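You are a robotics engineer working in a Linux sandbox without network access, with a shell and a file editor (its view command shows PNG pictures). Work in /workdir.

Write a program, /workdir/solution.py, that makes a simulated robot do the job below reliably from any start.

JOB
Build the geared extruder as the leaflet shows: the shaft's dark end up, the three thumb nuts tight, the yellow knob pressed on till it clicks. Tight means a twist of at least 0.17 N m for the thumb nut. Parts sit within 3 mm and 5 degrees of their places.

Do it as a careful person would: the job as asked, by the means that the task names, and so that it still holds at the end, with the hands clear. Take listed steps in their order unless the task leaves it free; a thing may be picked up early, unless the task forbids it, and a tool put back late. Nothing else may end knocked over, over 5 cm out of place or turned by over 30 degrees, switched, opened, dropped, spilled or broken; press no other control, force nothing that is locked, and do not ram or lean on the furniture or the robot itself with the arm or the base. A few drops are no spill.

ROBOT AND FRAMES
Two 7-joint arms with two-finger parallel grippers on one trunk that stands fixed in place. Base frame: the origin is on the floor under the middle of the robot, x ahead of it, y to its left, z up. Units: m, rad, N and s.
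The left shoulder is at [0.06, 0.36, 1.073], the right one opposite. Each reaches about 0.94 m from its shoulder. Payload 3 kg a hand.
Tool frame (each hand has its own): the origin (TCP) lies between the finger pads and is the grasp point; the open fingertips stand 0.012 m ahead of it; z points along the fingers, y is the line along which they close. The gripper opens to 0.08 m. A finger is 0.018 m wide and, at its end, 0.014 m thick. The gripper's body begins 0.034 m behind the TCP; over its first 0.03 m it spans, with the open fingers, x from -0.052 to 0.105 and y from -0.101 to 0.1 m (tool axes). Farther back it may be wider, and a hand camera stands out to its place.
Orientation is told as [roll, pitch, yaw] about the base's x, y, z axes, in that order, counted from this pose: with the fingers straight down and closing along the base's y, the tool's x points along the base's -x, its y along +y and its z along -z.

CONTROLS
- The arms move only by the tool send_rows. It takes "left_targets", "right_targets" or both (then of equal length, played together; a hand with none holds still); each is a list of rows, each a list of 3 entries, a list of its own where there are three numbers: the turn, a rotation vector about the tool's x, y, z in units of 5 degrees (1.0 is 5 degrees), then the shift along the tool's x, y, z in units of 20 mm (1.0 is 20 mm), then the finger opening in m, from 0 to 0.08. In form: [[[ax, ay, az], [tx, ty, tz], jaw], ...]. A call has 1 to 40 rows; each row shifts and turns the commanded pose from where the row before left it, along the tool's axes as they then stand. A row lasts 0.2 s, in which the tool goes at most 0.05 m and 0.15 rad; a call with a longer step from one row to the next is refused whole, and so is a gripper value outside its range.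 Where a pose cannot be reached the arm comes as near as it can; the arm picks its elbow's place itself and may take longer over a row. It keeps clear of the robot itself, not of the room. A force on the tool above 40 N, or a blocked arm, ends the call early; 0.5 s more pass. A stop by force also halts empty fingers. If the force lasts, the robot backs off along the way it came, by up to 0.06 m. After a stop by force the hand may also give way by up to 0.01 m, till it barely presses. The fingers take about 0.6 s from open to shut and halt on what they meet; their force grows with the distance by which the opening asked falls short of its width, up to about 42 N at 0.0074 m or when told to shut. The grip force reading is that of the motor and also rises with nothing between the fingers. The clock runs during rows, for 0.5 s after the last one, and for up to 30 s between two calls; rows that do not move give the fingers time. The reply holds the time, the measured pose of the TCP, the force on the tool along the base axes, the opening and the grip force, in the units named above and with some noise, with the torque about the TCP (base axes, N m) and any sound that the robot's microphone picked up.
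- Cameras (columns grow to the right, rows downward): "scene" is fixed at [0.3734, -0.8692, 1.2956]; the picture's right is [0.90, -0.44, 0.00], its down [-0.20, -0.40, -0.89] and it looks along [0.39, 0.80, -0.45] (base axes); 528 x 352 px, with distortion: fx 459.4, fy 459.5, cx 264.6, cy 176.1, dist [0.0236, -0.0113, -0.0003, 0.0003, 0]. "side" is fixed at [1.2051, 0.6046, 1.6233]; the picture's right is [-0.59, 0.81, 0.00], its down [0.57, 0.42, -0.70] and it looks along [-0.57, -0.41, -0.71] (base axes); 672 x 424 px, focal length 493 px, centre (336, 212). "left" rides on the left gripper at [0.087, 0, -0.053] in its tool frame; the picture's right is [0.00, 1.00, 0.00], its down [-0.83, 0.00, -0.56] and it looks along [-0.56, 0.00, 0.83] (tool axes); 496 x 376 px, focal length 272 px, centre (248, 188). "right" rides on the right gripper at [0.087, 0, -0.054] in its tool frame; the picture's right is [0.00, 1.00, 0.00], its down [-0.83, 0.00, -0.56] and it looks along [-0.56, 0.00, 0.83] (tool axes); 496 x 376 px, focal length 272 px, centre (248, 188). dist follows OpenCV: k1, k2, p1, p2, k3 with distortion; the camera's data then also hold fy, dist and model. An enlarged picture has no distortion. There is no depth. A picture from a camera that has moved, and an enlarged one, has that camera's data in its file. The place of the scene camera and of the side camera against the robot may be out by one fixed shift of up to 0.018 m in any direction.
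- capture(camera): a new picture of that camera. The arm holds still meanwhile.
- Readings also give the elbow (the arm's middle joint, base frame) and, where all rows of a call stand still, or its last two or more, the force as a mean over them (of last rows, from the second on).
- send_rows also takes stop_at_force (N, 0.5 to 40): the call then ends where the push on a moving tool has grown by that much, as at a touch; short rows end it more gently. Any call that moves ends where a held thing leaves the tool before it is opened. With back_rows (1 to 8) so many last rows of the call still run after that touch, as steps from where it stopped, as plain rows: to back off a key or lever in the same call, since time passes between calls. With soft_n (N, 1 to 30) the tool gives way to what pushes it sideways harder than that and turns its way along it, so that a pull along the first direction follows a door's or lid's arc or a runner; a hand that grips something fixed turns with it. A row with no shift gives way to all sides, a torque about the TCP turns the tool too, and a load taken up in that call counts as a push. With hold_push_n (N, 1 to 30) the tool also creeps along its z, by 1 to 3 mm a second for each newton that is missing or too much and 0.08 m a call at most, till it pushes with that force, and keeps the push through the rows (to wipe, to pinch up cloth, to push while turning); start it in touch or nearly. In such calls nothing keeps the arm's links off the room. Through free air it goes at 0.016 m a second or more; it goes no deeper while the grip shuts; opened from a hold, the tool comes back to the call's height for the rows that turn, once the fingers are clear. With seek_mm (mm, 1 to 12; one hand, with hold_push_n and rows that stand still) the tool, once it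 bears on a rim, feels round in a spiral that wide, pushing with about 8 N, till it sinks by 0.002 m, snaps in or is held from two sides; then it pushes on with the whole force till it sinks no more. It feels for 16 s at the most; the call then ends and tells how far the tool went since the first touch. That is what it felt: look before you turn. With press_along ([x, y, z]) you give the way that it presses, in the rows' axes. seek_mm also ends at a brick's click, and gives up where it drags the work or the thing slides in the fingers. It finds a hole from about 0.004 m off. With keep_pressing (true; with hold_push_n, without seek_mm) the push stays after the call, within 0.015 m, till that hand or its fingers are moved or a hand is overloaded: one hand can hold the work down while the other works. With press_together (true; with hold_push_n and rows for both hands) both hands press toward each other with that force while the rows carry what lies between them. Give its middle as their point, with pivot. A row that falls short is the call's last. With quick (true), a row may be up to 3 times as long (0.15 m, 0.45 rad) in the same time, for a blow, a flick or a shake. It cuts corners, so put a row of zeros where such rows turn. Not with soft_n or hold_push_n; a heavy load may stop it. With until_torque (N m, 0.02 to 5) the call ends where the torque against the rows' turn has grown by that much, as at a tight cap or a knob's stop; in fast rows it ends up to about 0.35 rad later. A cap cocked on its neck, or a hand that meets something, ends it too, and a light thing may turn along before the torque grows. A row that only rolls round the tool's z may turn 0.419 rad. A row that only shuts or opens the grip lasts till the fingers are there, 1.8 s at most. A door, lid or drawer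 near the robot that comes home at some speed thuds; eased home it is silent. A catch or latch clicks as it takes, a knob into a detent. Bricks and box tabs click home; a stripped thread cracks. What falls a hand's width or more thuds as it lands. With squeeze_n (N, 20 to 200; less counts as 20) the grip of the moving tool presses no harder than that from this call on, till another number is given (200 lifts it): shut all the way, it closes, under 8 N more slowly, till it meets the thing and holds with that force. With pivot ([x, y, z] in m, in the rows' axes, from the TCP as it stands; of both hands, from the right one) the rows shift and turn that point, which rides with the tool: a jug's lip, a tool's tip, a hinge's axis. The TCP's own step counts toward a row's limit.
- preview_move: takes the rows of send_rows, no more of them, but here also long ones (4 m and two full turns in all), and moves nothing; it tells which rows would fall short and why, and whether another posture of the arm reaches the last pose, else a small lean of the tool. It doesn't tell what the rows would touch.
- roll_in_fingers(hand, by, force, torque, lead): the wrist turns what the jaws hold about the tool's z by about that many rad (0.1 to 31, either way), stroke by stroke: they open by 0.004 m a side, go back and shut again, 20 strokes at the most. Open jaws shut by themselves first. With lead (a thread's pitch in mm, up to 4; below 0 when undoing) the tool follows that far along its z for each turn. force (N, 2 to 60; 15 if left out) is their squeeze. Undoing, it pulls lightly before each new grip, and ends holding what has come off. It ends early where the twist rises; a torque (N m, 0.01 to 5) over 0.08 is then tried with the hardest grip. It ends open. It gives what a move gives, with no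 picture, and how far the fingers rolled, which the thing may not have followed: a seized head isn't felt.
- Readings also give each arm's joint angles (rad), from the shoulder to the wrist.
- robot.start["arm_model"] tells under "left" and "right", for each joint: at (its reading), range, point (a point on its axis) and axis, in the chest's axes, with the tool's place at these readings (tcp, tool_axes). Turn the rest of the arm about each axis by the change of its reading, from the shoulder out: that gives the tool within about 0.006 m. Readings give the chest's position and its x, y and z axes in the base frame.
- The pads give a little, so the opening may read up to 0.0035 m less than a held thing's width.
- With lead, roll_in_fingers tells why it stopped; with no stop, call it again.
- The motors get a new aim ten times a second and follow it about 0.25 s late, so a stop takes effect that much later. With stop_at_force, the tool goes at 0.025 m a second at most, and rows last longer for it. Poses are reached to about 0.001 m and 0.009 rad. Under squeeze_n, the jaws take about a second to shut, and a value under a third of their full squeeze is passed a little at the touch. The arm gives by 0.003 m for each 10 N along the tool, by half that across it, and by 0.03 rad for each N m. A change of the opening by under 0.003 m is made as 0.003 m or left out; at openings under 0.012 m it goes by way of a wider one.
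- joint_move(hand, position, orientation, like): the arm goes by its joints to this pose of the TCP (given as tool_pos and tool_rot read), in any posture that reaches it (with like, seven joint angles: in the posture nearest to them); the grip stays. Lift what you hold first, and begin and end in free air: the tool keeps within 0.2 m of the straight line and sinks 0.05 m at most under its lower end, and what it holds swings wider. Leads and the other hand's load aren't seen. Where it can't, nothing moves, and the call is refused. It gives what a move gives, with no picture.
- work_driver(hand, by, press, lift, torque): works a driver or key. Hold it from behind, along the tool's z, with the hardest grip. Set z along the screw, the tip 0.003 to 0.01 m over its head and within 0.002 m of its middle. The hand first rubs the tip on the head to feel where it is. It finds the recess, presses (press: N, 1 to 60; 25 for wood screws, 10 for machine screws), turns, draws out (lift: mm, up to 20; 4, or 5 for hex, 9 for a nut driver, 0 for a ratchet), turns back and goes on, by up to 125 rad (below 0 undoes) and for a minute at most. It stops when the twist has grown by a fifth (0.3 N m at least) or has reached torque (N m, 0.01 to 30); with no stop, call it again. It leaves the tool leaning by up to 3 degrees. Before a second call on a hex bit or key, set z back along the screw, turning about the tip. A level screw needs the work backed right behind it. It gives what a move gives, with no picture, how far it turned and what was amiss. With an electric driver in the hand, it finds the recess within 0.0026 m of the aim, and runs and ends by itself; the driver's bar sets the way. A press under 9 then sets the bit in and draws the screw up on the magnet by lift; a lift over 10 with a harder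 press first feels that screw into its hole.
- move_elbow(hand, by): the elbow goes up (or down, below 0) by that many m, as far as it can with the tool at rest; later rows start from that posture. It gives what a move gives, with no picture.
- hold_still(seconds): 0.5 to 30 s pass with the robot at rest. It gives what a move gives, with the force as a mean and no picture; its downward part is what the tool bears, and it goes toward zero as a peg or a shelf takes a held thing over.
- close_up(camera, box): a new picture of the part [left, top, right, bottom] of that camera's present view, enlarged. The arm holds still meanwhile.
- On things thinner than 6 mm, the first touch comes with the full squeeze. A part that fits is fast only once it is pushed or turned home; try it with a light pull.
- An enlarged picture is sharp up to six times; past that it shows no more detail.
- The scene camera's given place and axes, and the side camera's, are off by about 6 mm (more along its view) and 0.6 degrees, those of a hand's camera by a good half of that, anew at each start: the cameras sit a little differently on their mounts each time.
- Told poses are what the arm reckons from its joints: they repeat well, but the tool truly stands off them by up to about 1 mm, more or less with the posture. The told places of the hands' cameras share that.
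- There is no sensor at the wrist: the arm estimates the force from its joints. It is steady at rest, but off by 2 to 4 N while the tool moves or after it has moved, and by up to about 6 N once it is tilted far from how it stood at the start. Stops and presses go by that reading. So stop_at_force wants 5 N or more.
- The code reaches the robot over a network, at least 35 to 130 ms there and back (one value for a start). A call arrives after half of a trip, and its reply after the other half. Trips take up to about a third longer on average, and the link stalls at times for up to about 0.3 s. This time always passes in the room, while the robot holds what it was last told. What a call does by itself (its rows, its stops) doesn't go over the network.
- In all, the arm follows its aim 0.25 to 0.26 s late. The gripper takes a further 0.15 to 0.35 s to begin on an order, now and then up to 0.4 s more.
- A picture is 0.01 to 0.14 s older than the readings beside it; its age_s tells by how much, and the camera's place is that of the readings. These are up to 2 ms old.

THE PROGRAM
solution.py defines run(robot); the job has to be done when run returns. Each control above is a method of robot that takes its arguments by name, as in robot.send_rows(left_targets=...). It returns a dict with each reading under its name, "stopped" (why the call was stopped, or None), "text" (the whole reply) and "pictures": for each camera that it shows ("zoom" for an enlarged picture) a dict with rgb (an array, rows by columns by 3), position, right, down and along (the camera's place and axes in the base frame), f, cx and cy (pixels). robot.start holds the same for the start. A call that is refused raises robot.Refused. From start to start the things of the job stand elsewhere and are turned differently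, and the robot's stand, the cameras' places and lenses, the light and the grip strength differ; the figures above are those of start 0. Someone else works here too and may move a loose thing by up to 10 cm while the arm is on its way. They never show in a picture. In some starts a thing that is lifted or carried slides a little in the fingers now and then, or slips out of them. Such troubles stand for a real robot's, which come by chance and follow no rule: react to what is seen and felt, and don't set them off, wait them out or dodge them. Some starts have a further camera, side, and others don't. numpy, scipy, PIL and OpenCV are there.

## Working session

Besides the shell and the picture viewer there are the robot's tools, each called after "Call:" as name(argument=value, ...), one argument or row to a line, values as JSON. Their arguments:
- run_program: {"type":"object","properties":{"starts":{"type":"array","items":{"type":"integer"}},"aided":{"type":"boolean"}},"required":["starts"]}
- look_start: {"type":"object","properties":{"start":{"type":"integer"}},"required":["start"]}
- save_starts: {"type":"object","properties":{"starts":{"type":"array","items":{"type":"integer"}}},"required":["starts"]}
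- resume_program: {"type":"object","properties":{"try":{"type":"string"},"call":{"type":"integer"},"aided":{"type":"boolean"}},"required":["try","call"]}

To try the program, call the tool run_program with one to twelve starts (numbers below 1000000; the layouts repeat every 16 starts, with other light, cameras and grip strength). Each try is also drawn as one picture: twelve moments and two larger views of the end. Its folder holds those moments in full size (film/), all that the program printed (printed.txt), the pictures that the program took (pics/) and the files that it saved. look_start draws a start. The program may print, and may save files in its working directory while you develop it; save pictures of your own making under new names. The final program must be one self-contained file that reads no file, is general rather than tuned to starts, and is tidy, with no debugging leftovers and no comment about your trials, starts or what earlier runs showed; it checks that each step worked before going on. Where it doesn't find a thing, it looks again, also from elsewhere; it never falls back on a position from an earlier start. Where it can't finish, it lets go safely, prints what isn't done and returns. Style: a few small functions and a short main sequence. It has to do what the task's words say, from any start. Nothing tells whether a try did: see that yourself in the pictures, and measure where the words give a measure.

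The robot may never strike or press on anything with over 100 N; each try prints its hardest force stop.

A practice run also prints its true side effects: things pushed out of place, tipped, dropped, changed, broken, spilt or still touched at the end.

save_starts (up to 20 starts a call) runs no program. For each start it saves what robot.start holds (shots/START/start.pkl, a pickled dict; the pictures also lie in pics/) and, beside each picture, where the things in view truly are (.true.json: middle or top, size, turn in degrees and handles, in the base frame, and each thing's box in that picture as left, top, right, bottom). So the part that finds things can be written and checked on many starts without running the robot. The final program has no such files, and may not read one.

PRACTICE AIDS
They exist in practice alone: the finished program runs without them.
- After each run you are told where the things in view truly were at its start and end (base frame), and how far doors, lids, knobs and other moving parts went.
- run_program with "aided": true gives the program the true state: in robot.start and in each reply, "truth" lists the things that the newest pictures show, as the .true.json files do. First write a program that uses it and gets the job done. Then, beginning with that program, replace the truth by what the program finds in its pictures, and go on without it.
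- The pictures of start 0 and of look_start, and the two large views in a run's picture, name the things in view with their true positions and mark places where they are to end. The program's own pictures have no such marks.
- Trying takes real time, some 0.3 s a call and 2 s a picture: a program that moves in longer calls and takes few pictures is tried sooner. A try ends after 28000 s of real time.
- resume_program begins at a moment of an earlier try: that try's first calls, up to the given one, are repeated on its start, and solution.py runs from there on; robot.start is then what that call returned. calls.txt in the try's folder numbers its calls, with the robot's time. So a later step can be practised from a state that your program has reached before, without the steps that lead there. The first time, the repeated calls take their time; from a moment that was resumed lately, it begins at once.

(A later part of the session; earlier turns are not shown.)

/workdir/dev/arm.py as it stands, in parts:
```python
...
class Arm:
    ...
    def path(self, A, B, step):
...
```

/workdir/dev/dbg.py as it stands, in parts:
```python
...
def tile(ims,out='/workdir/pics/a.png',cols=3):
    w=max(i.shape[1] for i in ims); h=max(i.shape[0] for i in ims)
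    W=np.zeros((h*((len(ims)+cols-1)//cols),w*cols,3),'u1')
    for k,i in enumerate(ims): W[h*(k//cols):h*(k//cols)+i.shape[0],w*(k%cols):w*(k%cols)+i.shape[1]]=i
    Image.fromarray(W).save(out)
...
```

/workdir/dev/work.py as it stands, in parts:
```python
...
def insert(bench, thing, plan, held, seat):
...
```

```bash
cd /workdir; cat dev/work.py solution.py dev/dbg.py dev/truthy.py
```

```text
from bench import *
from dbg import show  #D

Seat = namedtuple("Seat", "kind at entry drops on_shaft")
STEPS = [Seat(BEARING, (0, 0, -6), 0, (2, 3, 4), False),
         Seat(SHAFT, (0, 0, -6), 1, (0,), False),
         Seat(GEAR, (0, 0, 1), SHAFT_TOP, (0, 3, 6), True),
         Seat(PINION, (-35, 0, 1), 21, (0, 2, 4), False),
         Seat(ROLLER, (0, 0, 17), SHAFT_TOP, (0, 3, 6, 10), True),
         Seat(SLEEVE, (0, 0, 28), SHAFT_TOP, (0, 3, 6), True),
         Seat(SPACER, (-62, 0, 0), POST_TOP, (0, 3, 6), False),
         Seat(IDLER, (24, 0, 0), POST_TOP, (0, 3, 6), False),
         Seat(BEARING, (19.7, 0, 18.4), 27.9, (6, 6.75, 7.5), False),
         Seat(COVER, (0, 0, 36.6), POST_TOP, (0, 2, 4), False),
         Seat(BEARING, (0, 0, 39.6), SHAFT_TOP, (2, 3, 4), True),
         *[Seat(NUT, (*at, 45.6), POST_TOP, (5,), False) for at in POSTS],
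         Seat(KNOB, (0, 0, 49), SHAFT_TOP, (0,), True)]
HOVER = 80


def nearest(poses, T):
    return poses[np.argmin(norm((poses - T)[:, :3, :3], axis=(1, 2)))]


def seat_pose(bench, seat):
    spin = 0
    if seat.kind is PINION:
        x, y, _ = (inv(bench.base.T) @ next(t.T for t in bench.things if t.kind is GEAR))[:3, 0]
        spin = ((np.pi - np.arctan2(y, x)) * len(GEAR.spins) - np.pi) / len(PINION.spins)
    return bench.base.T @ pose(np.array(seat.at) * MM, spin * Z)


def plan_to_seat(bench, thing, T, seat, limit=40):
    home = seat_pose(bench, seat)
    goals = np.vstack([raised(home @ thing.kind.spins, h * MM) for h in seat.drops])
    costs = np.repeat(np.linspace(0, 1.4, len(seat.drops)) ** 2, len(thing.kind.spins))
    return best_plan(bench.arms, thing.kind, alike(thing.kind, T), bench.room(T[:3, 3], thing), goals, costs, bench.room(home[:3, 3], thing), limit)


def free_spot(bench, thing):
    spots = apply(bench.base.T, np.array([(x, -150, TABLE_TOP) for x in range(-160, 161, 10)]) * MM)
    taken = np.vstack([apply(t.T, t.kind.cloud) for t in [bench.base, *bench.things] if t is not thing])
    space = norm(spots[:, None, :2] - taken[:, :2], axis=2).min(1)
    return spots[np.argmax(np.minimum(space, .05 + thing.kind.shape.radius) - .1 * abs(spots[:, 1]))]


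def plan_to_table(bench, thing, spot):
    goals, costs = [], []
    for tilt, cost in [(0, 0)]:
        for sign in (1, -1)[:1 + (tilt > 0)]:
            leaning = pose(turn=np.radians(sign * tilt) * Y)
            leaning[2, 3] = -apply(leaning, thing.kind.cloud)[:, 2].min()
            goals += list(pose(spot) @ rotations(48) @ leaning)
            costs += [cost] * 48
    return best_plan(bench.arms, thing.kind, alike(thing.kind, thing.T), bench.room(thing.middle, thing), np.array(goals), np.array(costs), bench.room(spot, thing))


def choose_plan(bench, thing, seat):
    direct = plan_to_seat(bench, thing, thing.T, seat)
    if direct and direct.cost < 6:
        return direct, True
    spot = free_spot(bench, thing)
    later, first = plan_to_seat(bench, thing, pose(spot), seat), plan_to_table(bench, thing, spot)
    print('   costs', [p and round(p.cost, 1) for p in (direct, later, first)])  #D
    if first and later and (not direct or later.cost + first.cost / 2 + 2 < direct.cost):
        return first, False
    return direct, True


def glide(arm, goal, careful=(), force=8):
    poses, left = [], max(1e-6, (arm.aim - goal)[2, 3])
    while left > 0:
        left -= MM if any(-2 * MM < left - h < 5 * MM for h in careful) else 4 * MM
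        poses.append(raised(goal, max(left, 0)))
    return arm.send(arm.rows(poses), stop_at_force=force)


def pick(bench, thing, plan):
    arm, grasp = plan.arm, plan.grasp
    arm.jaw = min(.08, grasp.width + .04)
    bench.travel(arm, raised(plan.start @ grasp.tool, .04))
    thing.T, score = bench.measure(thing, [bench.view(arm, thing.extent(.005))], (.002, .05))
    start = nearest(alike(thing.kind, thing.T), plan.start)
    tool, room = start @ grasp.tool, bench.room(thing.middle, thing)
    jaws = np.minimum(.08, grasp.width + 2 * GAP + np.arange(4) * 2 * MM)
    arm.jaw = float(jaws[np.argmax([min(room.clearance(tool[None], jaw)[0], 2 * MM) + jaw / 100 for jaw in jaws])])
    arm.move(raised(tool, .03))
    glide(arm, tool, [0])
    print('   at grasp', (arm.tool - tool)[:3, 3] / MM, np.degrees(turn_of(arm.tool @ inv(tool))))  #D
    arm.grip(0)
    show(arm, '   gripped')  #D
    held = inv(arm.tool) @ start
    arm.move(raised(arm.aim, .02), step=.004, stop_at_force=25)
    return held


def check_hold(bench, arm, thing, held):
    thing.T = arm.tool @ held
    view = bench.view(arm, thing.extent(.004))
    thing.T = view.tool @ held
    thing.T, score = bench.measure(thing, [view], (.0006, .03))
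    print('   in hand', (inv(view.tool) @ thing.T - held)[:3, 3] / MM, 'tool', (inv(view.tool) @ thing.T)[:3, 3] / MM)  #D
    return inv(view.tool) @ thing.T


def release(arm, width):
    arm.grip(width + 2 * GAP)
    arm.move(raised(arm.aim, .03), step=.004, stop_at_force=15)


def set_down(bench, thing, plan, held):
    arm = plan.arm
    bench.travel(arm, raised(plan.goal, .02) @ inv(held), apply(held, thing.kind.cloud))
    glide(arm, raised(plan.goal, -.0005) @ inv(held), [0])
    thing.T = arm.tool @ held
    release(arm, plan.grasp.width)


def insert(bench, thing, plan, held, seat):
    arm, local = plan.arm, inv(bench.base.T) @ plan.goal
    bench.travel(arm, raised(plan.goal, HOVER * MM - local[2, 3]) @ inv(held), apply(held, thing.kind.cloud))
    held = check_hold(bench, arm, thing, held)
    view = bench.view(arm, bench.base.extent(.004))
    bench.move_base(bench.measure(bench.base, [view], (.002, .01))[0])
    goal, entry = bench.base.T @ local, seat.entry * MM - local[2, 3]
    lean = np.zeros(3)
    if seat.on_shaft:
        shaft = next(t for t in bench.things if t.kind is SHAFT)
        shaft.T = bench.measure(shaft, [view], (.0002, .03))[0]
        lean = (apply(shaft.T, SHAFT.height * Z) - apply(bench.base.T, SHAFT_TOP * MM * Z)) * (1, 1, 0)
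        print('   shaft lean', lean / MM)  #D
    tool = goal @ inv(held)
    arm.move(pose(lean) @ raised(tool, (HOVER - 4) * MM - local[2, 3]))
    stopped = glide(arm, pose(lean) @ raised(tool, max(0, entry - 4 * MM)), [4 * MM])
    print('   entered', (arm.tool - tool)[:3, 3] / MM, np.degrees(turn_of(arm.tool @ inv(tool))), arm.reading[arm.name + '_force'])  #D
    if not stopped:
        stopped = glide(arm, tool, [2 * MM])
    def report(tag): print('  ', tag, (arm.tool - tool)[:3, 3] / MM, np.degrees(turn_of(arm.tool @ inv(tool))), arm.reading[arm.name + '_force'], 'base z %.1f' % ((inv(bench.base.T) @ arm.tool @ held)[2, 3] / MM), 'call', arm.robot.n, 't', arm.reading['time_s'])  #D
    report('lowered')
    if seat.kind is BEARING or stopped and (arm.tool - tool)[2, 3] > 1.5 * MM and seat.kind not in (NUT, KNOB):
        arm.press(8, seek_mm=3); report('sought'); print('     ', arm.reading['text'][:arm.reading['text'].index('time_s')])
    if seat.kind is NUT:
        return thing, held, arm
    release(arm, plan.grasp.width)
    thing.T, thing.seated = raised(goal, seat.at[2] * MM - local[2, 3]), True
    view = bench.view(arm, thing.extent(.01))
    T, score = bench.measure(thing, [view], (.0003, .0003, .004, .03, .03, .1), COARSE[2:])
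    thing.T = T
    print('   seated at', (inv(bench.base.T) @ T)[:3, 3] / MM)  #D


def mount(bench, seat):
    thing = min((t for t in bench.things if t.kind is seat.kind and not t.seated), key=lambda t: norm(t.middle - bench.base.middle))
    while True:
        plan, direct = choose_plan(bench, thing, seat)
        G = plan.grasp.tool; tl = inv(bench.base.T) @ plan.goal @ G  #D
        print(thing.kind.name, 'direct' if direct else 'staging', plan.arm.name, 'cost %.1f' % plan.cost, 'pitch %.0f' % np.degrees(np.arcsin(G[2, 0])), 'tcp', G[:3, 3] / MM, 'z %.1f' % ((inv(bench.base.T) @ plan.goal)[2, 3] / MM), 'closing %.0f' % np.degrees(np.arctan2(tl[1, 1], tl[0, 1])), 'call', plan.arm.robot.n)  #D
        held = pick(bench, thing, plan)
        if direct:
            return insert(bench, thing, plan, held, seat)
        set_down(bench, thing, plan, held)
import sys,time; sys.path.insert(0,'/workdir/dev')
from dbg import *
from work import *
from truthy import rough,NAMES
np.set_printoptions(precision=2,suppress=True,linewidth=150)
def run(robot):
    sys.stdout=open('log.txt','w',buffering=1)
    robot=Spy(robot); b=Bench(robot)
    L=robot.start['truth']; L=L['things'] if isinstance(L,dict) else L
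    b.things=[Thing(*rough(t)) for t in L if t['name'] in NAMES and t['name']!='extruder base']
    cover=[t for t in b.things if t.kind is COVER][0]; b.base=Thing(BASE,pose([.795,cover.T[1,3]+.228,.798],-np.pi/2*Z))
    for a in b.arms[::-1]: b.calibrate(a)
    for i,seat in enumerate(STEPS[:11]):
        checkpoint(b,robot,i); mount(b,seat)
    checkpoint(b,robot,i+1)
    import resource; print('cpu',time.process_time(),'mem',resource.getrusage(0).ru_maxrss)
import os
for k in ('OMP_NUM_THREADS','OPENBLAS_NUM_THREADS'): os.environ[k]='1'
import sys; sys.path.insert(0,'/workdir/dev')
import pickle, numpy as np, cv2
from PIL import Image
def load(n): return pickle.load(open(n+'.pkl','rb'))
def camT(c):
    from scipy.spatial.transform import Rotation
    T=np.eye(4); T[:3,:3]=Rotation.from_matrix(np.c_[c['right'],c['down'],c['along']]).as_matrix(); T[:3,3]=c['position']; return T
def overlay(view,items,s=2,gain=1.3,rot=True,text=None,others=()):
    im=cv2.resize(np.clip(view.rgb*float(gain),0,255).astype('u1'),None,fx=s,fy=s,interpolation=cv2.INTER_CUBIC)
    for j,(shape,T) in enumerate(items):
        k,uv,al,w=view.outline(shape,T,others)[:4]
        for p in uv: cv2.circle(im,tuple(np.round(((p+.5)*s-.5)*16).astype(int)),int(8*s**.7),[(255,0,255),(0,255,0),(0,128,255)][j%3],-1,cv2.LINE_AA,4)
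    im=np.ascontiguousarray(im[::-1,::-1]) if rot else im
    if text: cv2.putText(im,text,(4,16),0,.55,(0,0,0),3); cv2.putText(im,text,(4,16),0,.55,(255,255,255),1)
    return im
def tile(ims,out='/workdir/pics/a.png',cols=3):
    w=max(i.shape[1] for i in ims); h=max(i.shape[0] for i in ims)
    W=np.zeros((h*((len(ims)+cols-1)//cols),w*cols,3),'u1')
    for k,i in enumerate(ims): W[h*(k//cols):h*(k//cols)+i.shape[0],w*(k%cols):w*(k%cols)+i.shape[1]]=i
    Image.fromarray(W).save(out)
def tune(G,build,params,views,Ts,fixed=(),rounds=6,blurs=(.5,.5,.3,.3,.2,.2,.12,.12,.12,.12),pose_spread=(.004,.05)):
    """refine the dimensions of a parametric shape; every view has its own pose"""
    params=dict(params); free=[k for k in params if k not in fixed]
    for blur in blurs:
        S=build(**params); n=len(free); A=np.eye(n)/(1.)**2; b=np.zeros(n); D=[]
        from scipy.spatial import cKDTree
        for key in free:
            S2=build(**{**params,key:params[key]+.02})
            _,i=cKDTree(np.c_[S2.points,S2.tangents*1e-3,S2.n1*1e-3,S2.n2*1e-3]).query(np.c_[S.points,S.tangents*1e-3,S.n1*1e-3,S.n2*1e-3])
            d=S2.points[i]-S.points; d-=S.tangents*np.sum(d*S.tangents,1)[:,None]; d[np.linalg.norm(d,axis=1)>1e-4]=0
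            D.append(d/.02)
        D=np.array(D); keep=[]; sc=[]
        for v,T in zip(views,Ts):
            k=v.outline(S,T)[0]; J,m,w,hit,tot=G.normal_terms(v,S,T,blur*1e-3)[:5]; sc.append(hit/tot)
            Jp=np.einsum('pnk,nk->np',D[:,k]@T[:3,:3].T,J[:,:3])
            H=J.T@(J*w[:,None])+np.diag(np.repeat(pose_spread,3)**-2.); B=J.T@(Jp*w[:,None]); g=J.T@(w*m); Hi=np.linalg.inv(H)
            A+=Jp.T@(Jp*w[:,None])-B.T@Hi@B; b+=Jp.T@(w*m)-B.T@Hi@g; keep.append((Hi,B,g))
        x=np.linalg.solve(A,b)
        for j,key in enumerate(free): params[key]+=x[j]
        Ts=[G.nudged(T,Hi@(g-B@x)) for T,(Hi,B,g) in zip(Ts,keep)]
    sd=np.sqrt(np.diag(np.linalg.inv(A)))
    print({k:'%.2f(%.2f)'%(params[k],s) for k,s in zip(free,sd)},np.round(sc,2))
    return params,Ts
def keep(arm,name,*a):
    c=dict(arm.picture(*a)); c['hand']=arm.name; c['tool']=arm.tool; c['width']=arm.width; c['mount']=arm.mount
    pickle.dump(c,open(name+'.pkl','wb')); Image.fromarray(c['rgb']).save(name+'.png'); return c
def show(arm,tag=''):
    r=arm.reading; h=arm.name
    print(tag,'t%.0f'%r['time_s'],np.round(np.array(r[h+'_tool_pos'])*1e3,1),r[h+'_tool_rot'],'F',r[h+'_force'],'T',r[h+'_wrist_torque'],'w',r[h+'_width'],r[h+'_grasp_force'],r['stopped'] or '')
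COUNT=[0]
def trace(thing,views,T,score,others=(),tag=''):
    import geo as G
    COUNT[0]+=1; v=views[-1]; v.others=others
    name='f%03d_%s'%(COUNT[0],thing.kind.name.split()[-1])
    print('    %s score %.2f moved %s turned %s at %s tilt %.1f'%(name,score,np.round((T-thing.T)[:3,3]*1e3,2),np.round(np.degrees(G.turn_of(T@np.linalg.inv(thing.T))),1),np.round(T[:3,3]*1e3,1),np.degrees(np.arccos(min(1,T[2,2])))))
    Image.fromarray(overlay(v,[(thing.kind.shape,T)],s=1,text=name+' %.2f'%score,others=others)).save(name+'.jpg',quality=90)
class Spy:
    def __init__(s,robot,verbose=True): s.robot=robot; s.start=robot.start; s.Refused=robot.Refused; s.n=0; s.last=robot.start; s.verbose=verbose
    def __getattr__(s,name):
        def f(**kw):
            r=getattr(s.robot,name)(**kw); s.n+=1
            if 'time_s' in r: s.last=r
            if r.get('stopped'): print('    [call %d stopped: %s]'%(s.n,r['stopped'].replace('the force on the tool changed by as much as was asked','force').split('; the commanded')[0]))
            return r
        return f
def checkpoint(b,robot,name):
    pickle.dump(dict(call=robot.n,trims=[a.trim for a in b.arms],mounts=[a.mount for a in b.arms],lens=[a.lens for a in b.arms],jaws=[a.jaw for a in b.arms],base=b.base.T,things=[(t.kind.name,t.T,t.seated) for t in b.things],last=robot.last),open('ck_%s.pkl'%name,'wb'))
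    print('== checkpoint',name,'call',robot.n,'t %.0f'%robot.last['time_s'])

cv2.setNumThreads(1)
def restore(robot,path):
    import work as W
    c=pickle.load(open(path,'rb')); robot=Spy(robot); robot.n=c['call']
    st=dict(c['last']); st.update({k:v for k,v in robot.start.items() if k!='pictures'}); s0=pickle.load(open('/workdir/shots/0/start.pkl','rb'))
    st['arm_model']=s0['arm_model']; st['pictures']=dict(zip(('left','right'),c['lens'])); robot.start=robot.last=st
    b=W.Bench(robot); K={k.name:k for k in W.KINDS}
    for a,t,m,j in zip(b.arms,c['trims'],c['mounts'],c['jaws']): a.trim,a.mount,a.jaw=t,m,j
    b.base=W.Thing(W.BASE,c['base'])
    for n,T,s in c['things']: t=W.Thing(K[n],T); t.seated=s; b.things.append(t)
    return robot,b
import json,glob,pickle
from plan import *
NAMES={'sealed bearing':BEARING,'drive shaft':SHAFT,'large gear':GEAR,'pinion':PINION,'brass drive roller':ROLLER,'nylon sleeve':SLEEVE,'idler bridge':IDLER,'long spacer':SPACER,'bearing cover':COVER,'thumb nut':NUT,'feed knob':KNOB,'extruder base':BASE}
def layout(s):
    T={}
    for f in glob.glob(f'/workdir/shots/{s%16}/pics/*.true.json'):
        for t in json.load(open(f))['things']: T[(t['name'],tuple(t['centre']))]=t
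    return [t for t in T.values() if t['name'] in NAMES]
def rough(t):
    k=NAMES[t['name']]; R=pose(turn=np.radians(t['yaw'])*Z)
    m=k.shape.middle if k is not BASE else np.array([-.019,0,.002])
    return k,pose(np.array(t['centre'])-R[:3,:3]@m,R[:3,:3])
class Robot:
    def __init__(s,n): s.start=pickle.load(open(f'/workdir/shots/{n%16}/start.pkl','rb'))
```

```bash
cd /workdir; cat runs/014_start7/log.txt | cut -c1-220; ls runs/014_start7 | head -80
```

```text
    f001_base score 0.78 moved [-1.28 -3.06  8.18] turned [ 0.2 -0.4 -0. ] at [793.7 -18.1 806.2] tilt 0.5
    f002_base score 0.82 moved [-3.96 -5.07  6.94] turned [ 0.2 -0.1  0.2] at [791.  -20.1 804.9] tilt 0.2
    f003_base score 0.84 moved [-0.75  3.17  8.62] turned [-0.2  0.  -0. ] at [794.3 -11.8 806.6] tilt 0.2
    f004_base score 0.79 moved [ 3.73 -0.14  8.76] turned [-0.1  0.1  0.1] at [798.7 -15.2 806.8] tilt 0.1
    f005_base score 0.81 moved [1.24 2.35 9.09] turned [-0.2 -0.2  0.1] at [796.2 -12.7 807.1] tilt 0.2
  calibration right [2.73 0.27 9.39] [-0.02 -0.27  0.08] base [ 0.42 -0.22 -0.31] [ 0.09 -0.1  -0.03] rms [0.14 0.14 0.21 0.06 0.06 0.02]
    f006_base score 0.75 moved [-3.37  4.04  1.82] turned [-0.  -0.1  0. ] at [792.1 -11.2 799.5] tilt 0.2
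    f007_base score 0.78 moved [1.87 3.3  4.13] turned [-0.1  0.1 -0. ] at [797.3 -11.9 801.8] tilt 0.0
    f008_base score 0.75 moved [ 0.2  -4.7   2.65] turned [-0.1 -0.1 -0.1] at [795.6 -19.9 800.3] tilt 0.2
    f009_base score 0.73 moved [ 0.65 -3.67  3.44] turned [ 0.   0.1 -0. ] at [796.1 -18.9 801.1] tilt 0.1
    f010_base score 0.75 moved [-3.37 -1.84  3.35] turned [ 0.2 -0.1 -0.2] at [792.1 -17.1 801. ] tilt 0.3
  calibration left [-3.75 -2.45  3.25] [0.03 0.05 0.19] base [ 0.15  0.31 -0.13] [-0.02 -0.04 -0.22] rms [0.08 0.11 0.3  0.07 0.07 0.08]
== checkpoint 0 call 22 t 31
   costs [np.float64(12.3), np.float64(12.7), np.float64(2.9)]
bearing direct left cost 12.3 pitch -22 tcp [ 2.19  0.   17.59] z -2.0 closing 98 call 22
    f011_bearing score 0.57 moved [-0.2  -0.87 -0.46] turned [ 0.3  0.  -0. ] at [744.8 124.1 754. ] tilt 0.3
   at grasp [0.28 0.17 1.08] [ 0.35 -0.01  0.06]
   gripped t52 [744.1 122.4 772.8] [-0.007, -0.374, -2.091] F [0.7, -0.7, -0.1] T [-0.02, 0.02, 0.14] w 0.0207 26.6 
    f012_bearing score 0.64 moved [ 0.13 -0.28  0.64] turned [ 0.1 -0.2 -0. ] at [796.  -15.  878.5] tilt 0.6
   in hand [-0.51  0.1  -0.48] tool [ 8.06 -0.03 16.31]
    f013_base score 0.71 moved [-0.13 -0.35 -0.52] turned [-0.1 -0.   0.1] at [795.4 -15.3 797. ] tilt 0.2
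   entered [-0.04  0.06  1.82] [ 0.2  -0.02 -0.13] [2.2, 0.1, 4.3]
   lowered [-0.04  0.06  1.82] [ 0.2  -0.02 -0.13] [2.1, 0.0, 4.2] base z -0.2 call 34 t 63.2
   sought [-3.04 -2.84 -0.38] [-0.18 -0.23 -0.35] [4.4, -0.3, 8.2] base z -2.4 call 35 t 80.2
      
    f014_bearing score 0.26 moved [-0.13 -0.07  3.84] turned [2.3 0.3 0. ] at [795.3 -15.3 794.9] tilt 2.3
   seated at [ 0.07 -0.12 -2.16]
== checkpoint 1 call 38 t 84
shaft direct left cost 1.5 pitch 16 tcp [ 2.18  0.   47.85] z -6.0 closing -8 call 38
    f015_shaft score 0.66 moved [ 2.43 -0.45 -0.39] turned [-0.1 -0.  -0.1] at [747.4 304.6 748.6] tilt 0.1
   at grasp [-0.61 -0.32  0.24] [-0.13 -0.09 -0.21]
   gripped t93 [746.7 302.  796.7] [0.002, 0.276, -1.575] F [-0.4, -0.9, 0.0] T [0.04, -0.2, 0.12] w 0.0078 26.7 
    f016_shaft score 0.68 moved [ 0.11  0.53 -0.03] turned [-0.5  0.1 -0. ] at [797.  -14.7 876.7] tilt 0.6
   in hand [ 0.03 -0.54  0.04] tool [-10.61   0.09  47.01]
    f017_base score 0.73 moved [-2.73 -0.66  0.37] turned [-0.   0.1  0.9] at [792.7 -15.9 797.4] tilt 0.1
   entered [0.19 0.14 3.17] [-0.05  0.12  0.01] [0.6, -2.6, -0.8]
   lowered [0.09 0.14 0.57] [-0.05  0.12  0.01] [0.8, -0.6, 0.1] base z -5.4 call 50 t 105.8
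    f018_shaft score 0.67 moved [-0.   -0.08 -0.27] turned [-0.  -0.   0.5] at [792.7 -16.  791.1] tilt 0.1
   seated at [ 0.08 -0.   -6.27]
== checkpoint 2 call 53 t 109
large gear direct left cost 3.6 pitch -12 tcp [-1.66  0.   23.83] z 4.0 closing 172 call 53
    f019_gear score 0.61 moved [ 0.22 -1.42  0.52] turned [ 0.1  0.2 -0.8] at [820.2 208.6 755.5] tilt 0.2
   at grasp [ 0.04 -0.04  0.55] [ 0.08 -0.06 -0.08]
   gripped t119 [818.6 208.3 779.8] [0.003, -0.208, 0.208] F [0.1, -1.9, -0.1] T [0.29, -0.2, 0.07] w 0.0183 27.1 
    f020_gear score 0.52 moved [ 0.14 -0.31 -0.23] turned [-0.1 -0.2 -0.2] at [792.4 -16.6 877.5] tilt 0.6
   in hand [-0.13 -0.29  0.26] tool [ 3.27 -0.39 24.36]
    f021_base score 0.70 moved [0.38 0.04 0.16] turned [ 0.1 -0.   0.1] at [793.1 -15.9 797.6] tilt 0.2
    f022_shaft score 0.72 moved [ 0.02 -0.09 -0.02] turned [ 0.2  0.9 -0.1] at [793.1 -16.  791.3] tilt 0.8
   shaft lean [ 0.93 -0.41 -0.  ]
   entered [ 1.1  -0.12 47.91] [-0.06  0.04  0.24] [0.3, -1.8, -0.1]
    [call 65 stopped: stopped in row 3 (left hand): force]
   lowered [ 1.1  -0.02 45.81] [-0.04  0.15 -0.39] [-0.9, -0.1, -0.6] base z 49.8 call 65 t 129.4
   sought [-1.6  -0.12 -1.99] [-0.05 -0.83 -0.83] [5.2, -3.5, 6.7] base z 2.0 call 66 t 149.2
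      
    f023_gear score 0.62 moved [-0.38  0.14  2.23] turned [ 0.1 -1.4  0.2] at [792.7 -15.7 800.8] tilt 1.6
   seated at [-0.15 -0.38  3.23]
== checkpoint 3 call 69 t 153
pinion direct left cost 2.6 pitch -12 tcp [-1.46  0.   24.85] z 1.0 closing 122 call 69
    f024_pinion score 0.58 moved [ 0.08  1.16 -0.35] turned [ 0.   1.1 -1.1] at [702.  -45.9 748.6] tilt 1.1
   at grasp [-0.5   0.29 -0.12] [-0.03  0.26 -0.27]
   gripped t162 [700.6 -45.9 773.4] [0.002, -0.185, 0.089] F [2.1, -1.3, 0.1] T [0.19, 0.02, -0.06] w 0.0125 26.4 
    f025_pinion score 0.61 moved [-0.06  0.15  0.05] turned [-0.4 -0.3 -0. ] at [791.8  19.9 877.6] tilt 0.7
   in hand [ 0.15  0.03 -0.08] tool [ 3.29 -0.2  24.51]
    f026_base score 0.74 moved [ 0.88  0.38 -0.14] turned [ 0.   0.  -0.6] at [794.  -15.5 797.4] tilt 0.2
   entered [-0.27 -0.09 15.7 ] [ 0.02  0.13 -0.26] [1.1, -3.1, -0.2]
   lowered [-0.17 -0.09  0.3 ] [ 0.12  0.19 -0.26] [-0.5, -0.5, 2.3] base z 1.3 call 81 t 175.1
    f027_pinion score 0.28 moved [0.42 0.26 1.07] turned [-1.4  2.9 -3. ] at [794.3  19.8 799.6] tilt 3.0
   seated at [-35.26   0.43   2.07]
== checkpoint 4 call 84 t 179
brass roller direct left cost 2.8 pitch 16 tcp [ 1.93  0.   17.73] z 20.0 closing -8 call 84
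    f028_roller score 0.50 moved [ 1.2   0.35 -2.3 ] turned [-0.3  0.8  0. ] at [659.2 276.4 738.2] tilt 0.9
   at grasp [-0.56  0.64  0.1 ] [ 0.16  0.03 -0.08]
   gripped t188 [660.2 278.6 756.1] [0.01, 0.29, 0.831] F [0.3, -2.2, 0.1] T [0.32, -0.08, 0.04] w 0.0125 27.1 
    f029_roller score 0.59 moved [-0.32 -0.59  0.02] turned [ 0.5 -0.9 -0. ] at [795.2 -16.1 877.8] tilt 1.3
   in hand [-0.23  0.62 -0.08] tool [-3.11 -0.33 17.72]
    f030_base score 0.74 moved [ 2.    0.65 -0.06] turned [-0.2  0.  -1.6] at [796.  -14.8 797.4] tilt 0.1
    f031_shaft score 0.72 moved [-0.03  0.02  0.02] turned [-0.3 -2.3 -0. ] at [796.  -15.  791.1] tilt 1.5
   shaft lean [-1.58 -0.05 -0.  ]
   entered [-2.23 -0.33 31.49] [ 0.23 -0.02  0.03] [0.5, -0.6, -0.8]
   lowered [ 0.17  0.67 -0.21] [-0.08 -0.26 -0.04] [0.8, -1.1, 0.2] base z 19.8 call 96 t 201.2
    f032_roller score 0.23 moved [-0.01 -0.14 -0.55] turned [ 0.8 -0.2 -0.2] at [795.9 -15.  813.8] tilt 0.9
   seated at [ 0.13 -0.01 16.45]
== checkpoint 5 call 99 t 205
nylon sleeve direct left cost 2.8 pitch -16 tcp [-1.52  0.   13.29] z 31.0 closing 142 call 99
    f033_sleeve score 0.13 moved [ 1.36 -0.34  0.55] turned [ 0.3  1.1 -0.1] at [856.4 294.7 755.6] tilt 1.2
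   at grasp [ 0.34  0.12 -0.97] [-0.15 -0.04 -0.13]
   gripped t214 [855.5 295.1 768. ] [-0.002, -0.26, -0.265] F [0.7, 0.1, 0.1] T [0.02, -0.07, 0.05] w 0.0129 27.0 
    f034_sleeve score 0.60 moved [ 0.17 -0.09  0.65] turned [-0.2  0.6  0. ] at [797.9 -15.3 878.2] tilt 0.5
   in hand [-0.36  0.04 -0.57] tool [ 1.92 -0.13 11.7 ]
    f035_base score 0.72 moved [-0.24 -0.34  0.26] turned [ 0.1 -0.1 -0. ] at [795.7 -15.2 797.6] tilt 0.2
    f036_shaft score 0.73 moved [ 0.02 -0.01 -0.02] turned [ 1.1  1.  -0.1] at [795.8 -15.3 791.4] tilt 1.3
   shaft lean [-0.51 -1.29 -0.  ]
   entered [ 0.7  -1.36 26.19] [ 0.05 -0.08  0.25] [1.0, -1.2, 8.0]
    [call 111 stopped: stopped in row 4 (left hand): force]
   lowered [ 0.4  -0.56 25.29] [ 0.14 -0.23 -0.28] [1.0, -0.4, 1.3] base z 56.3 call 111 t 224.3
   sought [-1.   -2.36 25.39] [-0.08  0.03 -1.18] [0.2, -0.2, 9.1] base z 56.4 call 112 t 241.5
      
    f037_sleeve score 0.31 moved [-0.27 -0.3  -5.87] turned [ 1.2 -1.2  0. ] at [795.4 -15.5 819.8] tilt 1.9
   seated at [ 0.31 -0.29 22.13]
== checkpoint 6 call 115 t 246
long spacer direct left cost 1.2 pitch -12 tcp [-1.69  0.   30.11] z -0.0 closing 120 call 115
    f038_spacer score 0.64 moved [ 2.05  0.16 -0.55] turned [ 0.2 -0.1 -0.2] at [720.1  89.2 748.1] tilt 0.3
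   at grasp [ 0.37 -0.02  0.54] [ 0.27  0.2  -0.11]
   gripped t254 [720.4  90.7 778.9] [-0.002, -0.201, -1.663] F [1.3, -0.9, 0.6] T [0.21, -0.01, 0.06] w 0.014 27.1 
    f039_spacer score 0.62 moved [0.12 0.05 0.83] turned [-0.  -0.  -0.1] at [797.8  47.3 878.6] tilt 0.0
   in hand [-0.18  0.12 -0.81] tool [ 4.43 -0.02 29.63]
    f040_base score 0.77 moved [-0.3   0.14 -0.25] turned [ 0.   0.1 -0. ] at [795.4 -15.  797.4] tilt 0.1
   entered [-0.12  0.14 48.84] [-0.15  0.07  0.19] [1.6, -1.9, -1.7]
   lowered [ 0.28 -0.46  0.74] [ 0.24 -0.29  0.18] [0.2, -0.6, 0.0] base z 0.7 call 127 t 266.2
    f041_spacer score 0.71 moved [0.25 0.14 0.93] turned [-0.2 -0.5 -1.6] at [797.3  47.1 798.4] tilt 0.5
   seated at [-62.14   0.25   0.93]
== checkpoint 7 call 130 t 270
idler bridge direct right cost 1.8 pitch -16 tcp [ 1.23 -0.   30.01] z -0.0 closing -90 call 130
    f042_bridge score 0.67 moved [-3.38  0.33  0.03] turned [ 0.1 -0.2 -0.8] at [ 702.6 -248.4  748.7] tilt 0.2
   at grasp [-0.37  0.09 -0.14] [ 0.15 -0.12 -0.1 ]
   gripped t284 [ 703.8 -248.7  778.8] [-0.005, -0.274, 3.023] F [-0.3, 0.8, 2.1] T [-0.07, -0.19, 0.06] w 0.0698 27.1 
    f043_bridge score 0.74 moved [-0.37  0.57  0.71] turned [ 0.3  0.1 -0. ] at [794.6 -37.9 877.9] tilt 0.2
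   in hand [-0.74  0.38 -0.53] tool [ 6.18  0.37 28.76]
    f044_base score 0.85 moved [-0.23 -0.04  0.26] turned [-0.  -0.1  0.2] at [795.2 -15.1 797.6] tilt 0.1
   entered [ 0.43 -0.41 47.8 ] [-0.14 -0.19 -0.18] [-0.3, 1.4, 2.0]
    [call 143 stopped: stopped in row 12 (right hand): force]
   lowered [ 0.33 -0.71  9.6 ] [-0.14 -0.19 -0.18] [-3.5, 1.1, 4.1] base z 9.6 call 143 t 296.1
    [call 144 stopped: stopped in row 3 (right hand): it sank and bears again, or is held from two sides]
   sought [ 0.03 -0.61  0.5 ] [0.04 0.25 0.17] [-2.3, -0.3, 3.7] base z 0.5 call 144 t 299.3
      
    f045_bridge score 0.69 moved [-0.1  -0.21  0.06] turned [ 0.4 -0.1 -0. ] at [794.5 -39.3 797.7] tilt 0.5
   seated at [24.21 -0.1   0.06]
== checkpoint 8 call 147 t 303
   costs [None, np.float64(11.8), np.float64(2.9)]
bearing staging left cost 2.9 pitch 0 tcp [ 0.  0. 15.] z -58.0 closing -171 call 147
    f046_bearing score 0.19 moved [ 1.29 -0.18  0.48] turned [-2.2 -0.4 -0. ] at [746.3 184.8 755. ] tilt 2.2
   at grasp [-0.39  0.5  -0.37] [ 0.18 -0.    0.14]
   gripped t327 [745.8 185.9 769.7] [-0.036, 0.003, 0.264] F [0.9, -1.8, 1.0] T [0.17, -0.05, 0.08] w 0.0207 27.0 
   costs [np.float64(11.6), np.float64(11.8), np.float64(3.2)]
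bearing direct right cost 11.6 pitch -4 tcp [-5.12  0.   15.66] z 25.9 closing -135 call 158
    f047_bearing score 0.03 moved [0.48 0.41 0.47] turned [0.  0.5 0. ] at [646.1  -0.6 740.2] tilt 0.6
   at grasp [-0.01  0.48 -0.43] [-0.18  0.16  0.04]
   gripped t366 [642.6  -4.  755.7] [0.005, -0.064, 0.785] F [-0.4, 3.3, 1.8] T [-0.29, -0.17, 0.02] w 0.0 20.8 
    f048_bearing score 0.13 moved [0.02 0.   0.03] turned [-0.  0.  0.] at [794.5 -34.7 878.1] tilt 0.4
   in hand [-0.02 -0.01 -0.03] tool [-3.89 -0.14 15.72]
    f049_base score 0.77 moved [ 0.02 -0.32  0.13] turned [-0.1  0.  -0.3] at [795.2 -15.4 797.8] tilt 0.1
   entered [-0.23  0.01 -0.58] [-0.02 -0.21 -0.15] [-2.5, 0.4, 2.7]
   lowered [-0.13  0.01 -0.18] [-0.02 -0.21 -0.15] [-2.6, 0.4, 2.7] base z 25.7 call 171 t 376.2
    [call 172 stopped: stopped in row 3 (right hand): the force on the tool passed its limit at 40 N (the readings are from after the stop)]
   sought [ 3.37  1.81 -0.28] [ 0.31  0.02 -0.12] [-1.1, 0.8, 1.6] base z 25.6 call 172 t 384.8
      
    f050_bearing score 0.15 moved [ 0.16 -0.16 -1.17] turned [ 0.1  1.1 -0.5] at [794.8 -35.2 815. ] tilt 1.0
   seated at [19.84  0.16 17.23]
== checkpoint 9 call 175 t 388
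cover direct right cost 4.0 pitch -22 tcp [-26.16  -0.    12.98] z 36.6 closing -90 call 175
    f051_cover score 0.87 moved [-2.99  0.14 -0.13] turned [ 0.  -0.1 -1. ] at [ 832.  -242.9  758.4] tilt 0.1
   at grasp [-0.43  0.43 -0.46] [ 0.12 -0.03  0.03]
   gripped t398 [ 832.  -216.3  770.9] [-0.003, -0.387, 1.555] F [-2.1, 0.6, 2.8] T [-0.02, -0.35, -0.13] w 0.0172 27.1 
    f052_cover score 0.85 moved [-0.65  0.04  0.53] turned [0.2 0.2 0.2] at [794.4 -15.2 877.7] tilt 0.1
   in hand [-0.22  0.65 -0.49] tool [29.12  0.23  1.09]
    f053_base score 0.72 moved [-0.26  1.72 -0.46] turned [0.3 0.3 0.2] at [795.  -13.7 797.3] tilt 0.3
   entered [-0.14 -0.18 11.76] [-0.21  0.04  0.05] [-3.1, -0.4, 4.0]
   lowered [ 0.26 -0.08  0.96] [-0.1   0.03  0.05] [-2.4, 0.4, 5.6] base z 37.6 call 187 t 408.7
    f054_cover score 0.89 moved [ 0.21 -0.04  0.55] turned [-0.3 -0.3  0.1] at [795.3 -13.9 834.5] tilt 0.2
   seated at [ 0.03  0.21 37.15]
== checkpoint 10 call 190 t 412
   costs [None, np.float64(14.2), np.float64(2.9)]
bearing staging left cost 2.9 pitch 0 tcp [ 0.  0. 15.] z -58.0 closing 121 call 190
    f055_bearing score 0.18 moved [0.5  0.17 0.2 ] turned [-0.5  0.7  0. ] at [745.5 245.2 754.7] tilt 0.8
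   at grasp [0.12 0.1  0.1 ] [ 0.11  0.21 -0.14]
   gripped t436 [745.7 245.5 769.8] [-0.008, 0.012, 0.391] F [1.1, -1.4, -0.4] T [0.12, -0.03, 0.08] w 0.0207 26.8 
   costs [np.float64(14.1), np.float64(14.2), np.float64(3.4)]
bearing direct right cost 14.1 pitch -12 tcp [ 4.    0.   17.05] z 43.6 closing -113 call 201
    f056_bearing score 0.17 moved [-0.34  0.86 -3.44] turned [-8.  -4.6  0.1] at [644.9   0.8 736.5] tilt 9.2
   at grasp [ 0.39 -0.52  0.15] [-0.06 -0.06  0.03]
   gripped t475 [641.8   6.1 752.8] [0.0, -0.047, 2.096] F [-0.9, 0.8, 2.0] T [-0.14, -0.2, -0.04] w 0.0 18.4 
    f057_bearing score 0.12 moved [0.4  0.23 0.76] turned [-0.9  1.2 -0. ] at [795.1 -12.9 877.3] tilt 1.5
   in hand [-0.52 -0.27 -0.66] tool [ 6.32 -0.28 15.37]
    f058_base score 0.76 moved [0.42 0.03 0.39] turned [-0.3 -0.4  0.5] at [795.4 -13.7 797.7] tilt 0.2
    f059_shaft score 0.72 moved [0.01 0.02 0.02] turned [-1.3  0.7 -0. ] at [795.4 -13.8 791.4] tilt 0.3
   shaft lean [ 0.22  0.18 -0.  ]
   entered [ 0.74  0.53 10.18] [-0.13  0.01 -0.27] [-1.3, 1.7, 7.9]
    [call 214 stopped: stopped in row 6 (right hand): force]
   lowered [ 0.34  0.23 10.28] [-0.09 -0.5   0.14] [-1.7, 1.4, 2.6] base z 53.9 call 214 t 485.5
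   sought [ 0.24 -1.77  9.78] [ 0.19 -0.26 -0.47] [-1.4, 1.9, 9.1] base z 53.4 call 215 t 502.7
      
    f060_bearing score 0.17 moved [ 0.07 -0.02 -0.1 ] turned [-0.4 -0.2 -0.1] at [795.3 -13.7 837.2] tilt 0.6
   seated at [-0.    0.04 39.5 ]
== checkpoint 11 call 218 t 506
cpu 73.600064029 mem 140280
calls.txt
ck_0.pkl
ck_1.pkl
ck_10.pkl
ck_11.pkl
ck_2.pkl
ck_3.pkl
ck_4.pkl
ck_5.pkl
ck_6.pkl
ck_7.pkl
ck_8.pkl
ck_9.pkl
f001_base.jpg
f002_base.jpg
f003_base.jpg
f004_base.jpg
f005_base.jpg
f006_base.jpg
f007_base.jpg
f008_base.jpg
f009_base.jpg
f010_base.jpg
f011_bearing.jpg
f012_bearing.jpg
f013_base.jpg
f014_bearing.jpg
f015_shaft.jpg
f016_shaft.jpg
f017_base.jpg
f018_shaft.jpg
f019_gear.jpg
f020_gear.jpg
f021_base.jpg
f022_shaft.jpg
f023_gear.jpg
f024_pinion.jpg
f025_pinion.jpg
f026_base.jpg
f027_pinion.jpg
f028_roller.jpg
f029_roller.jpg
f030_base.jpg
f031_shaft.jpg
f032_roller.jpg
f033_sleeve.jpg
f034_sleeve.jpg
f035_base.jpg
f036_shaft.jpg
f037_sleeve.jpg
f038_spacer.jpg
f039_spacer.jpg
f040_base.jpg
f041_spacer.jpg
f042_bridge.jpg
f043_bridge.jpg
f044_base.jpg
f045_bridge.jpg
f046_bearing.jpg
f047_bearing.jpg
f048_bearing.jpg
f049_base.jpg
f050_bearing.jpg
f051_cover.jpg
f052_cover.jpg
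f053_base.jpg
f054_cover.jpg
f055_bearing.jpg
f056_bearing.jpg
f057_bearing.jpg
f058_base.jpg
f059_shaft.jpg
f060_bearing.jpg
film
film.png
log.txt
pics
printed.txt
solution.py
```

View /workdir/pics/leaflet.png

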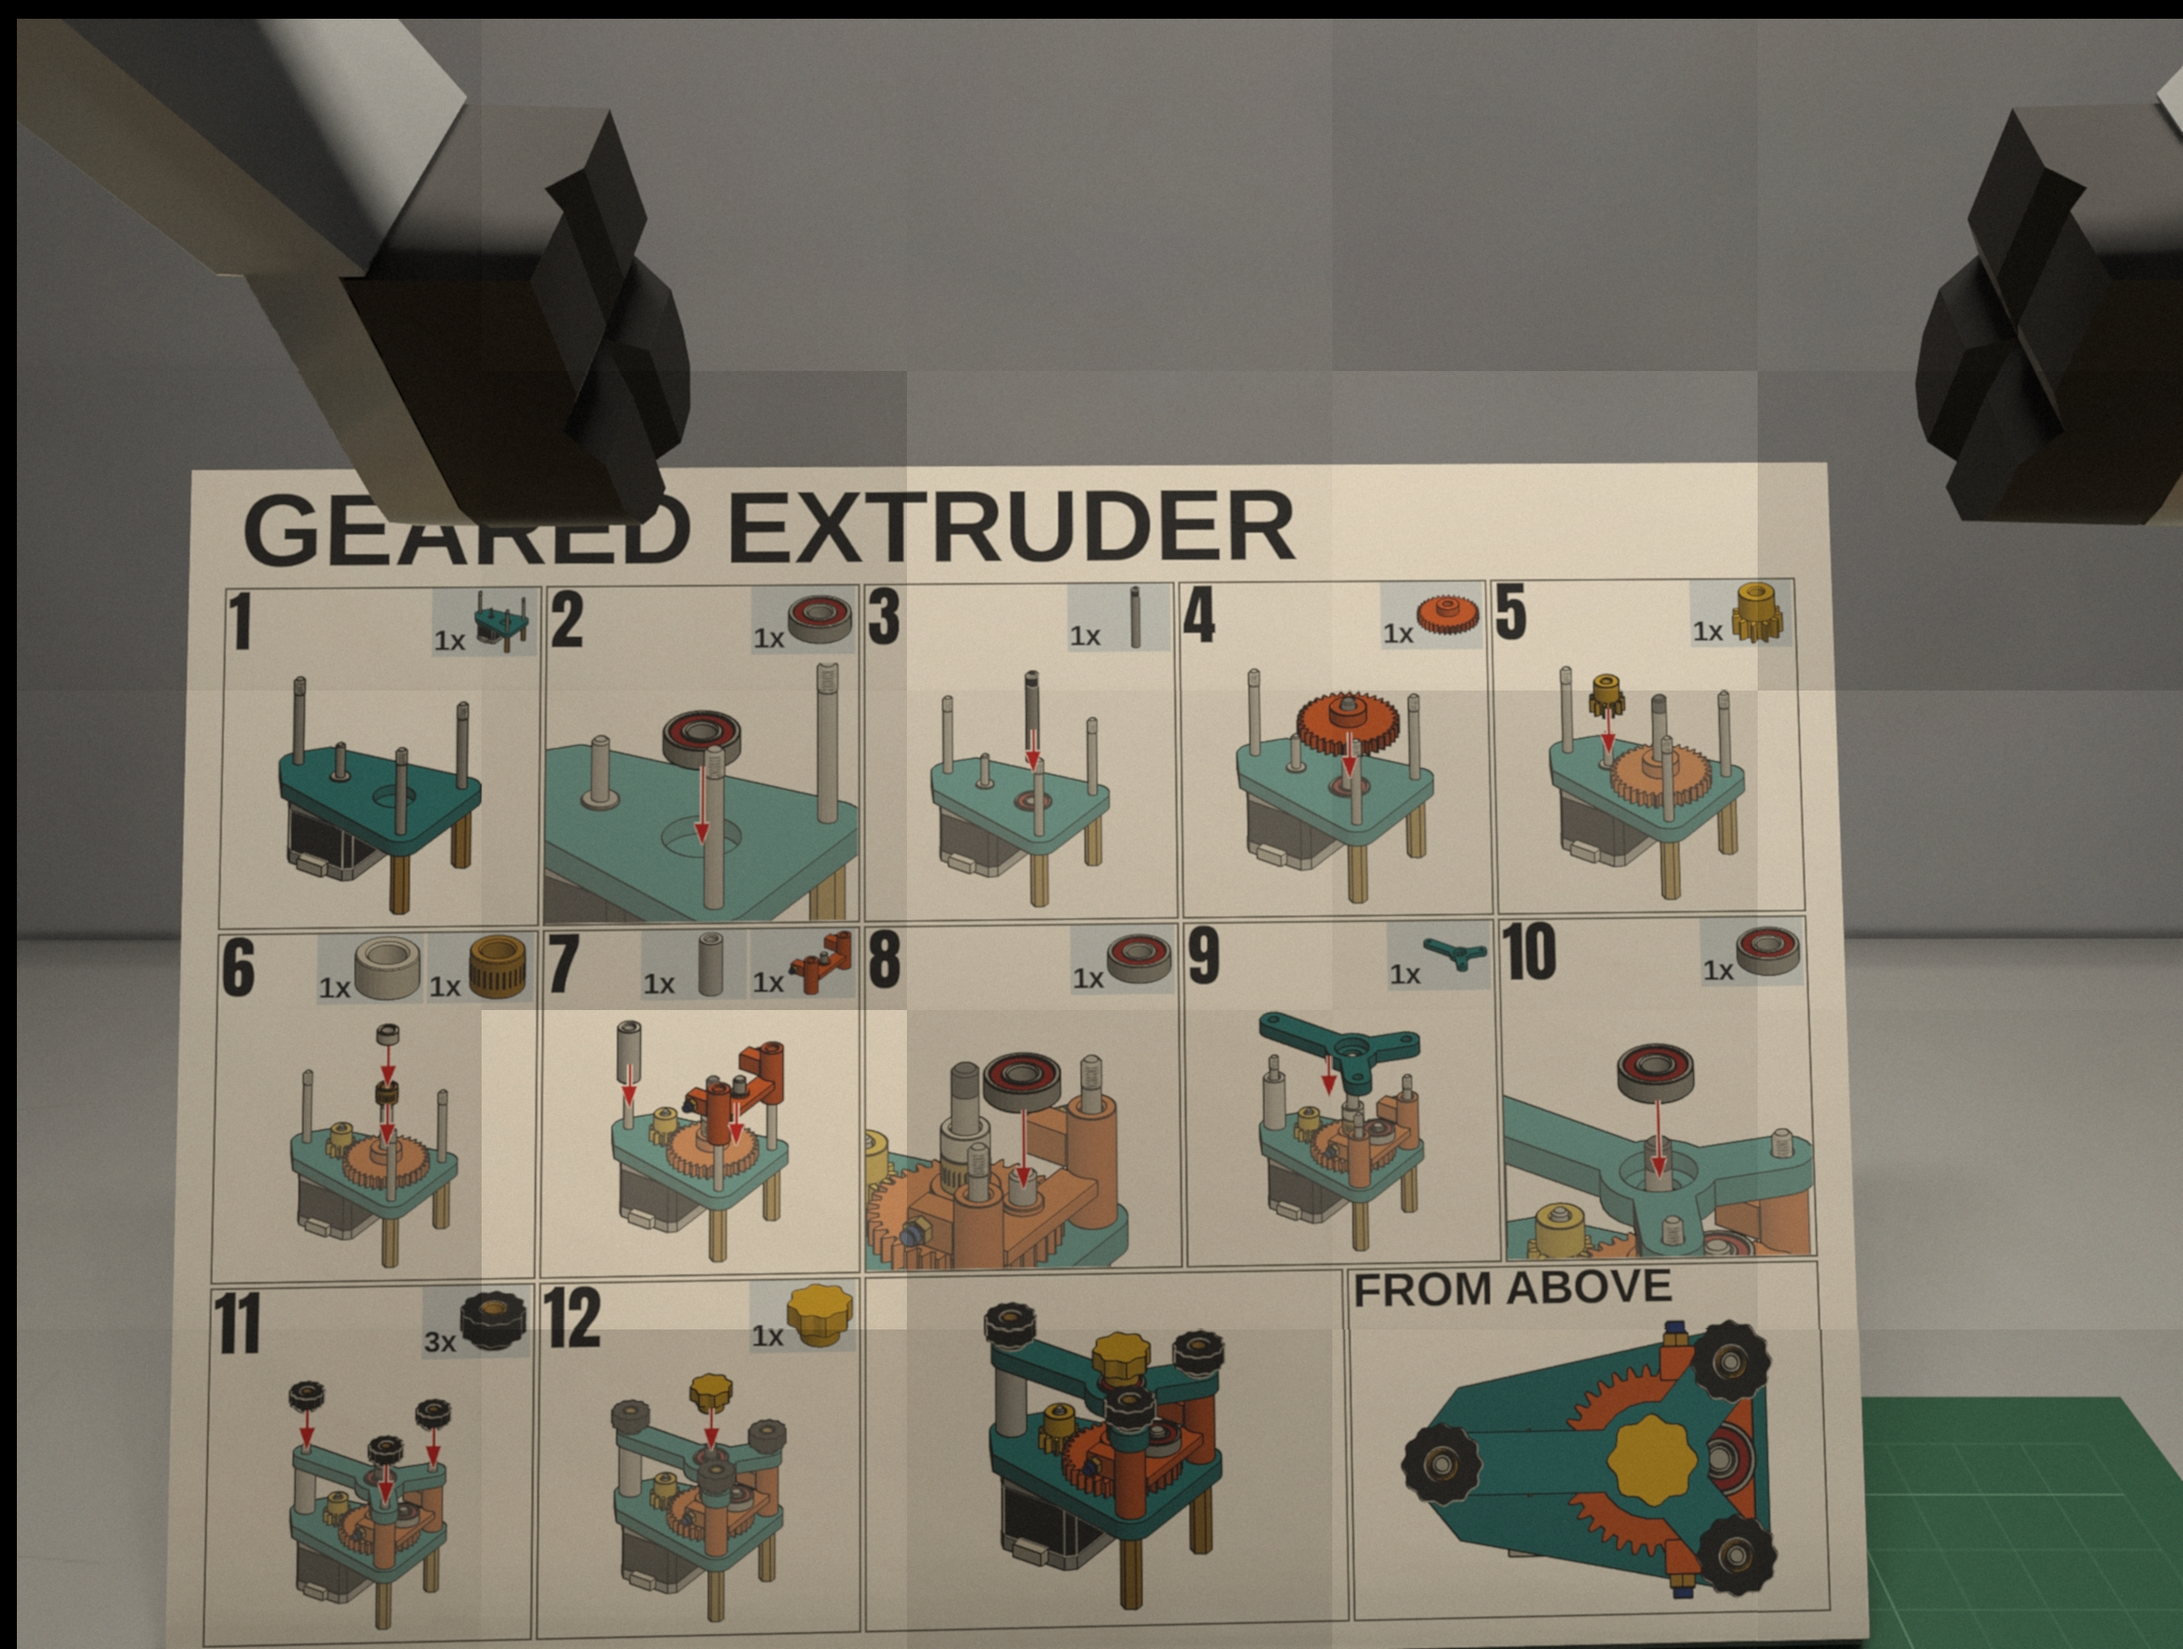

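```bash
cd /workdir/runs/014_start7; python3 -c "
import sys; sys.path.insert(0,'/workdir/dev')
from dbg import *
import glob
fs=['f046_bearing','f047_bearing','f055_bearing','f056_bearing','f033_sleeve','f014_bearing']
tile([np.array(Image.open(f+'.jpg')) for f in fs])
"; sed -n 148,165p calls.txt | cut -c1-200; cat printed.txt | head
```

```text
148 317.6 s send_rows
149 321.9 s send_rows
150 322.0 s close_up
151 323.4 s send_rows
152 326.0 s send_rows
153 327.2 s send_rows
154 329.0 s send_rows
155 332.2 s send_rows
156 334.6 s send_rows
157 335.8 s send_rows
158 338.0 s send_rows
159 356.0 s send_rows
160 360.3 s send_rows
161 360.4 s close_up
162 361.8 s send_rows
163 364.4 s send_rows
164 365.5 s send_rows
165 367.4 s send_rows
```

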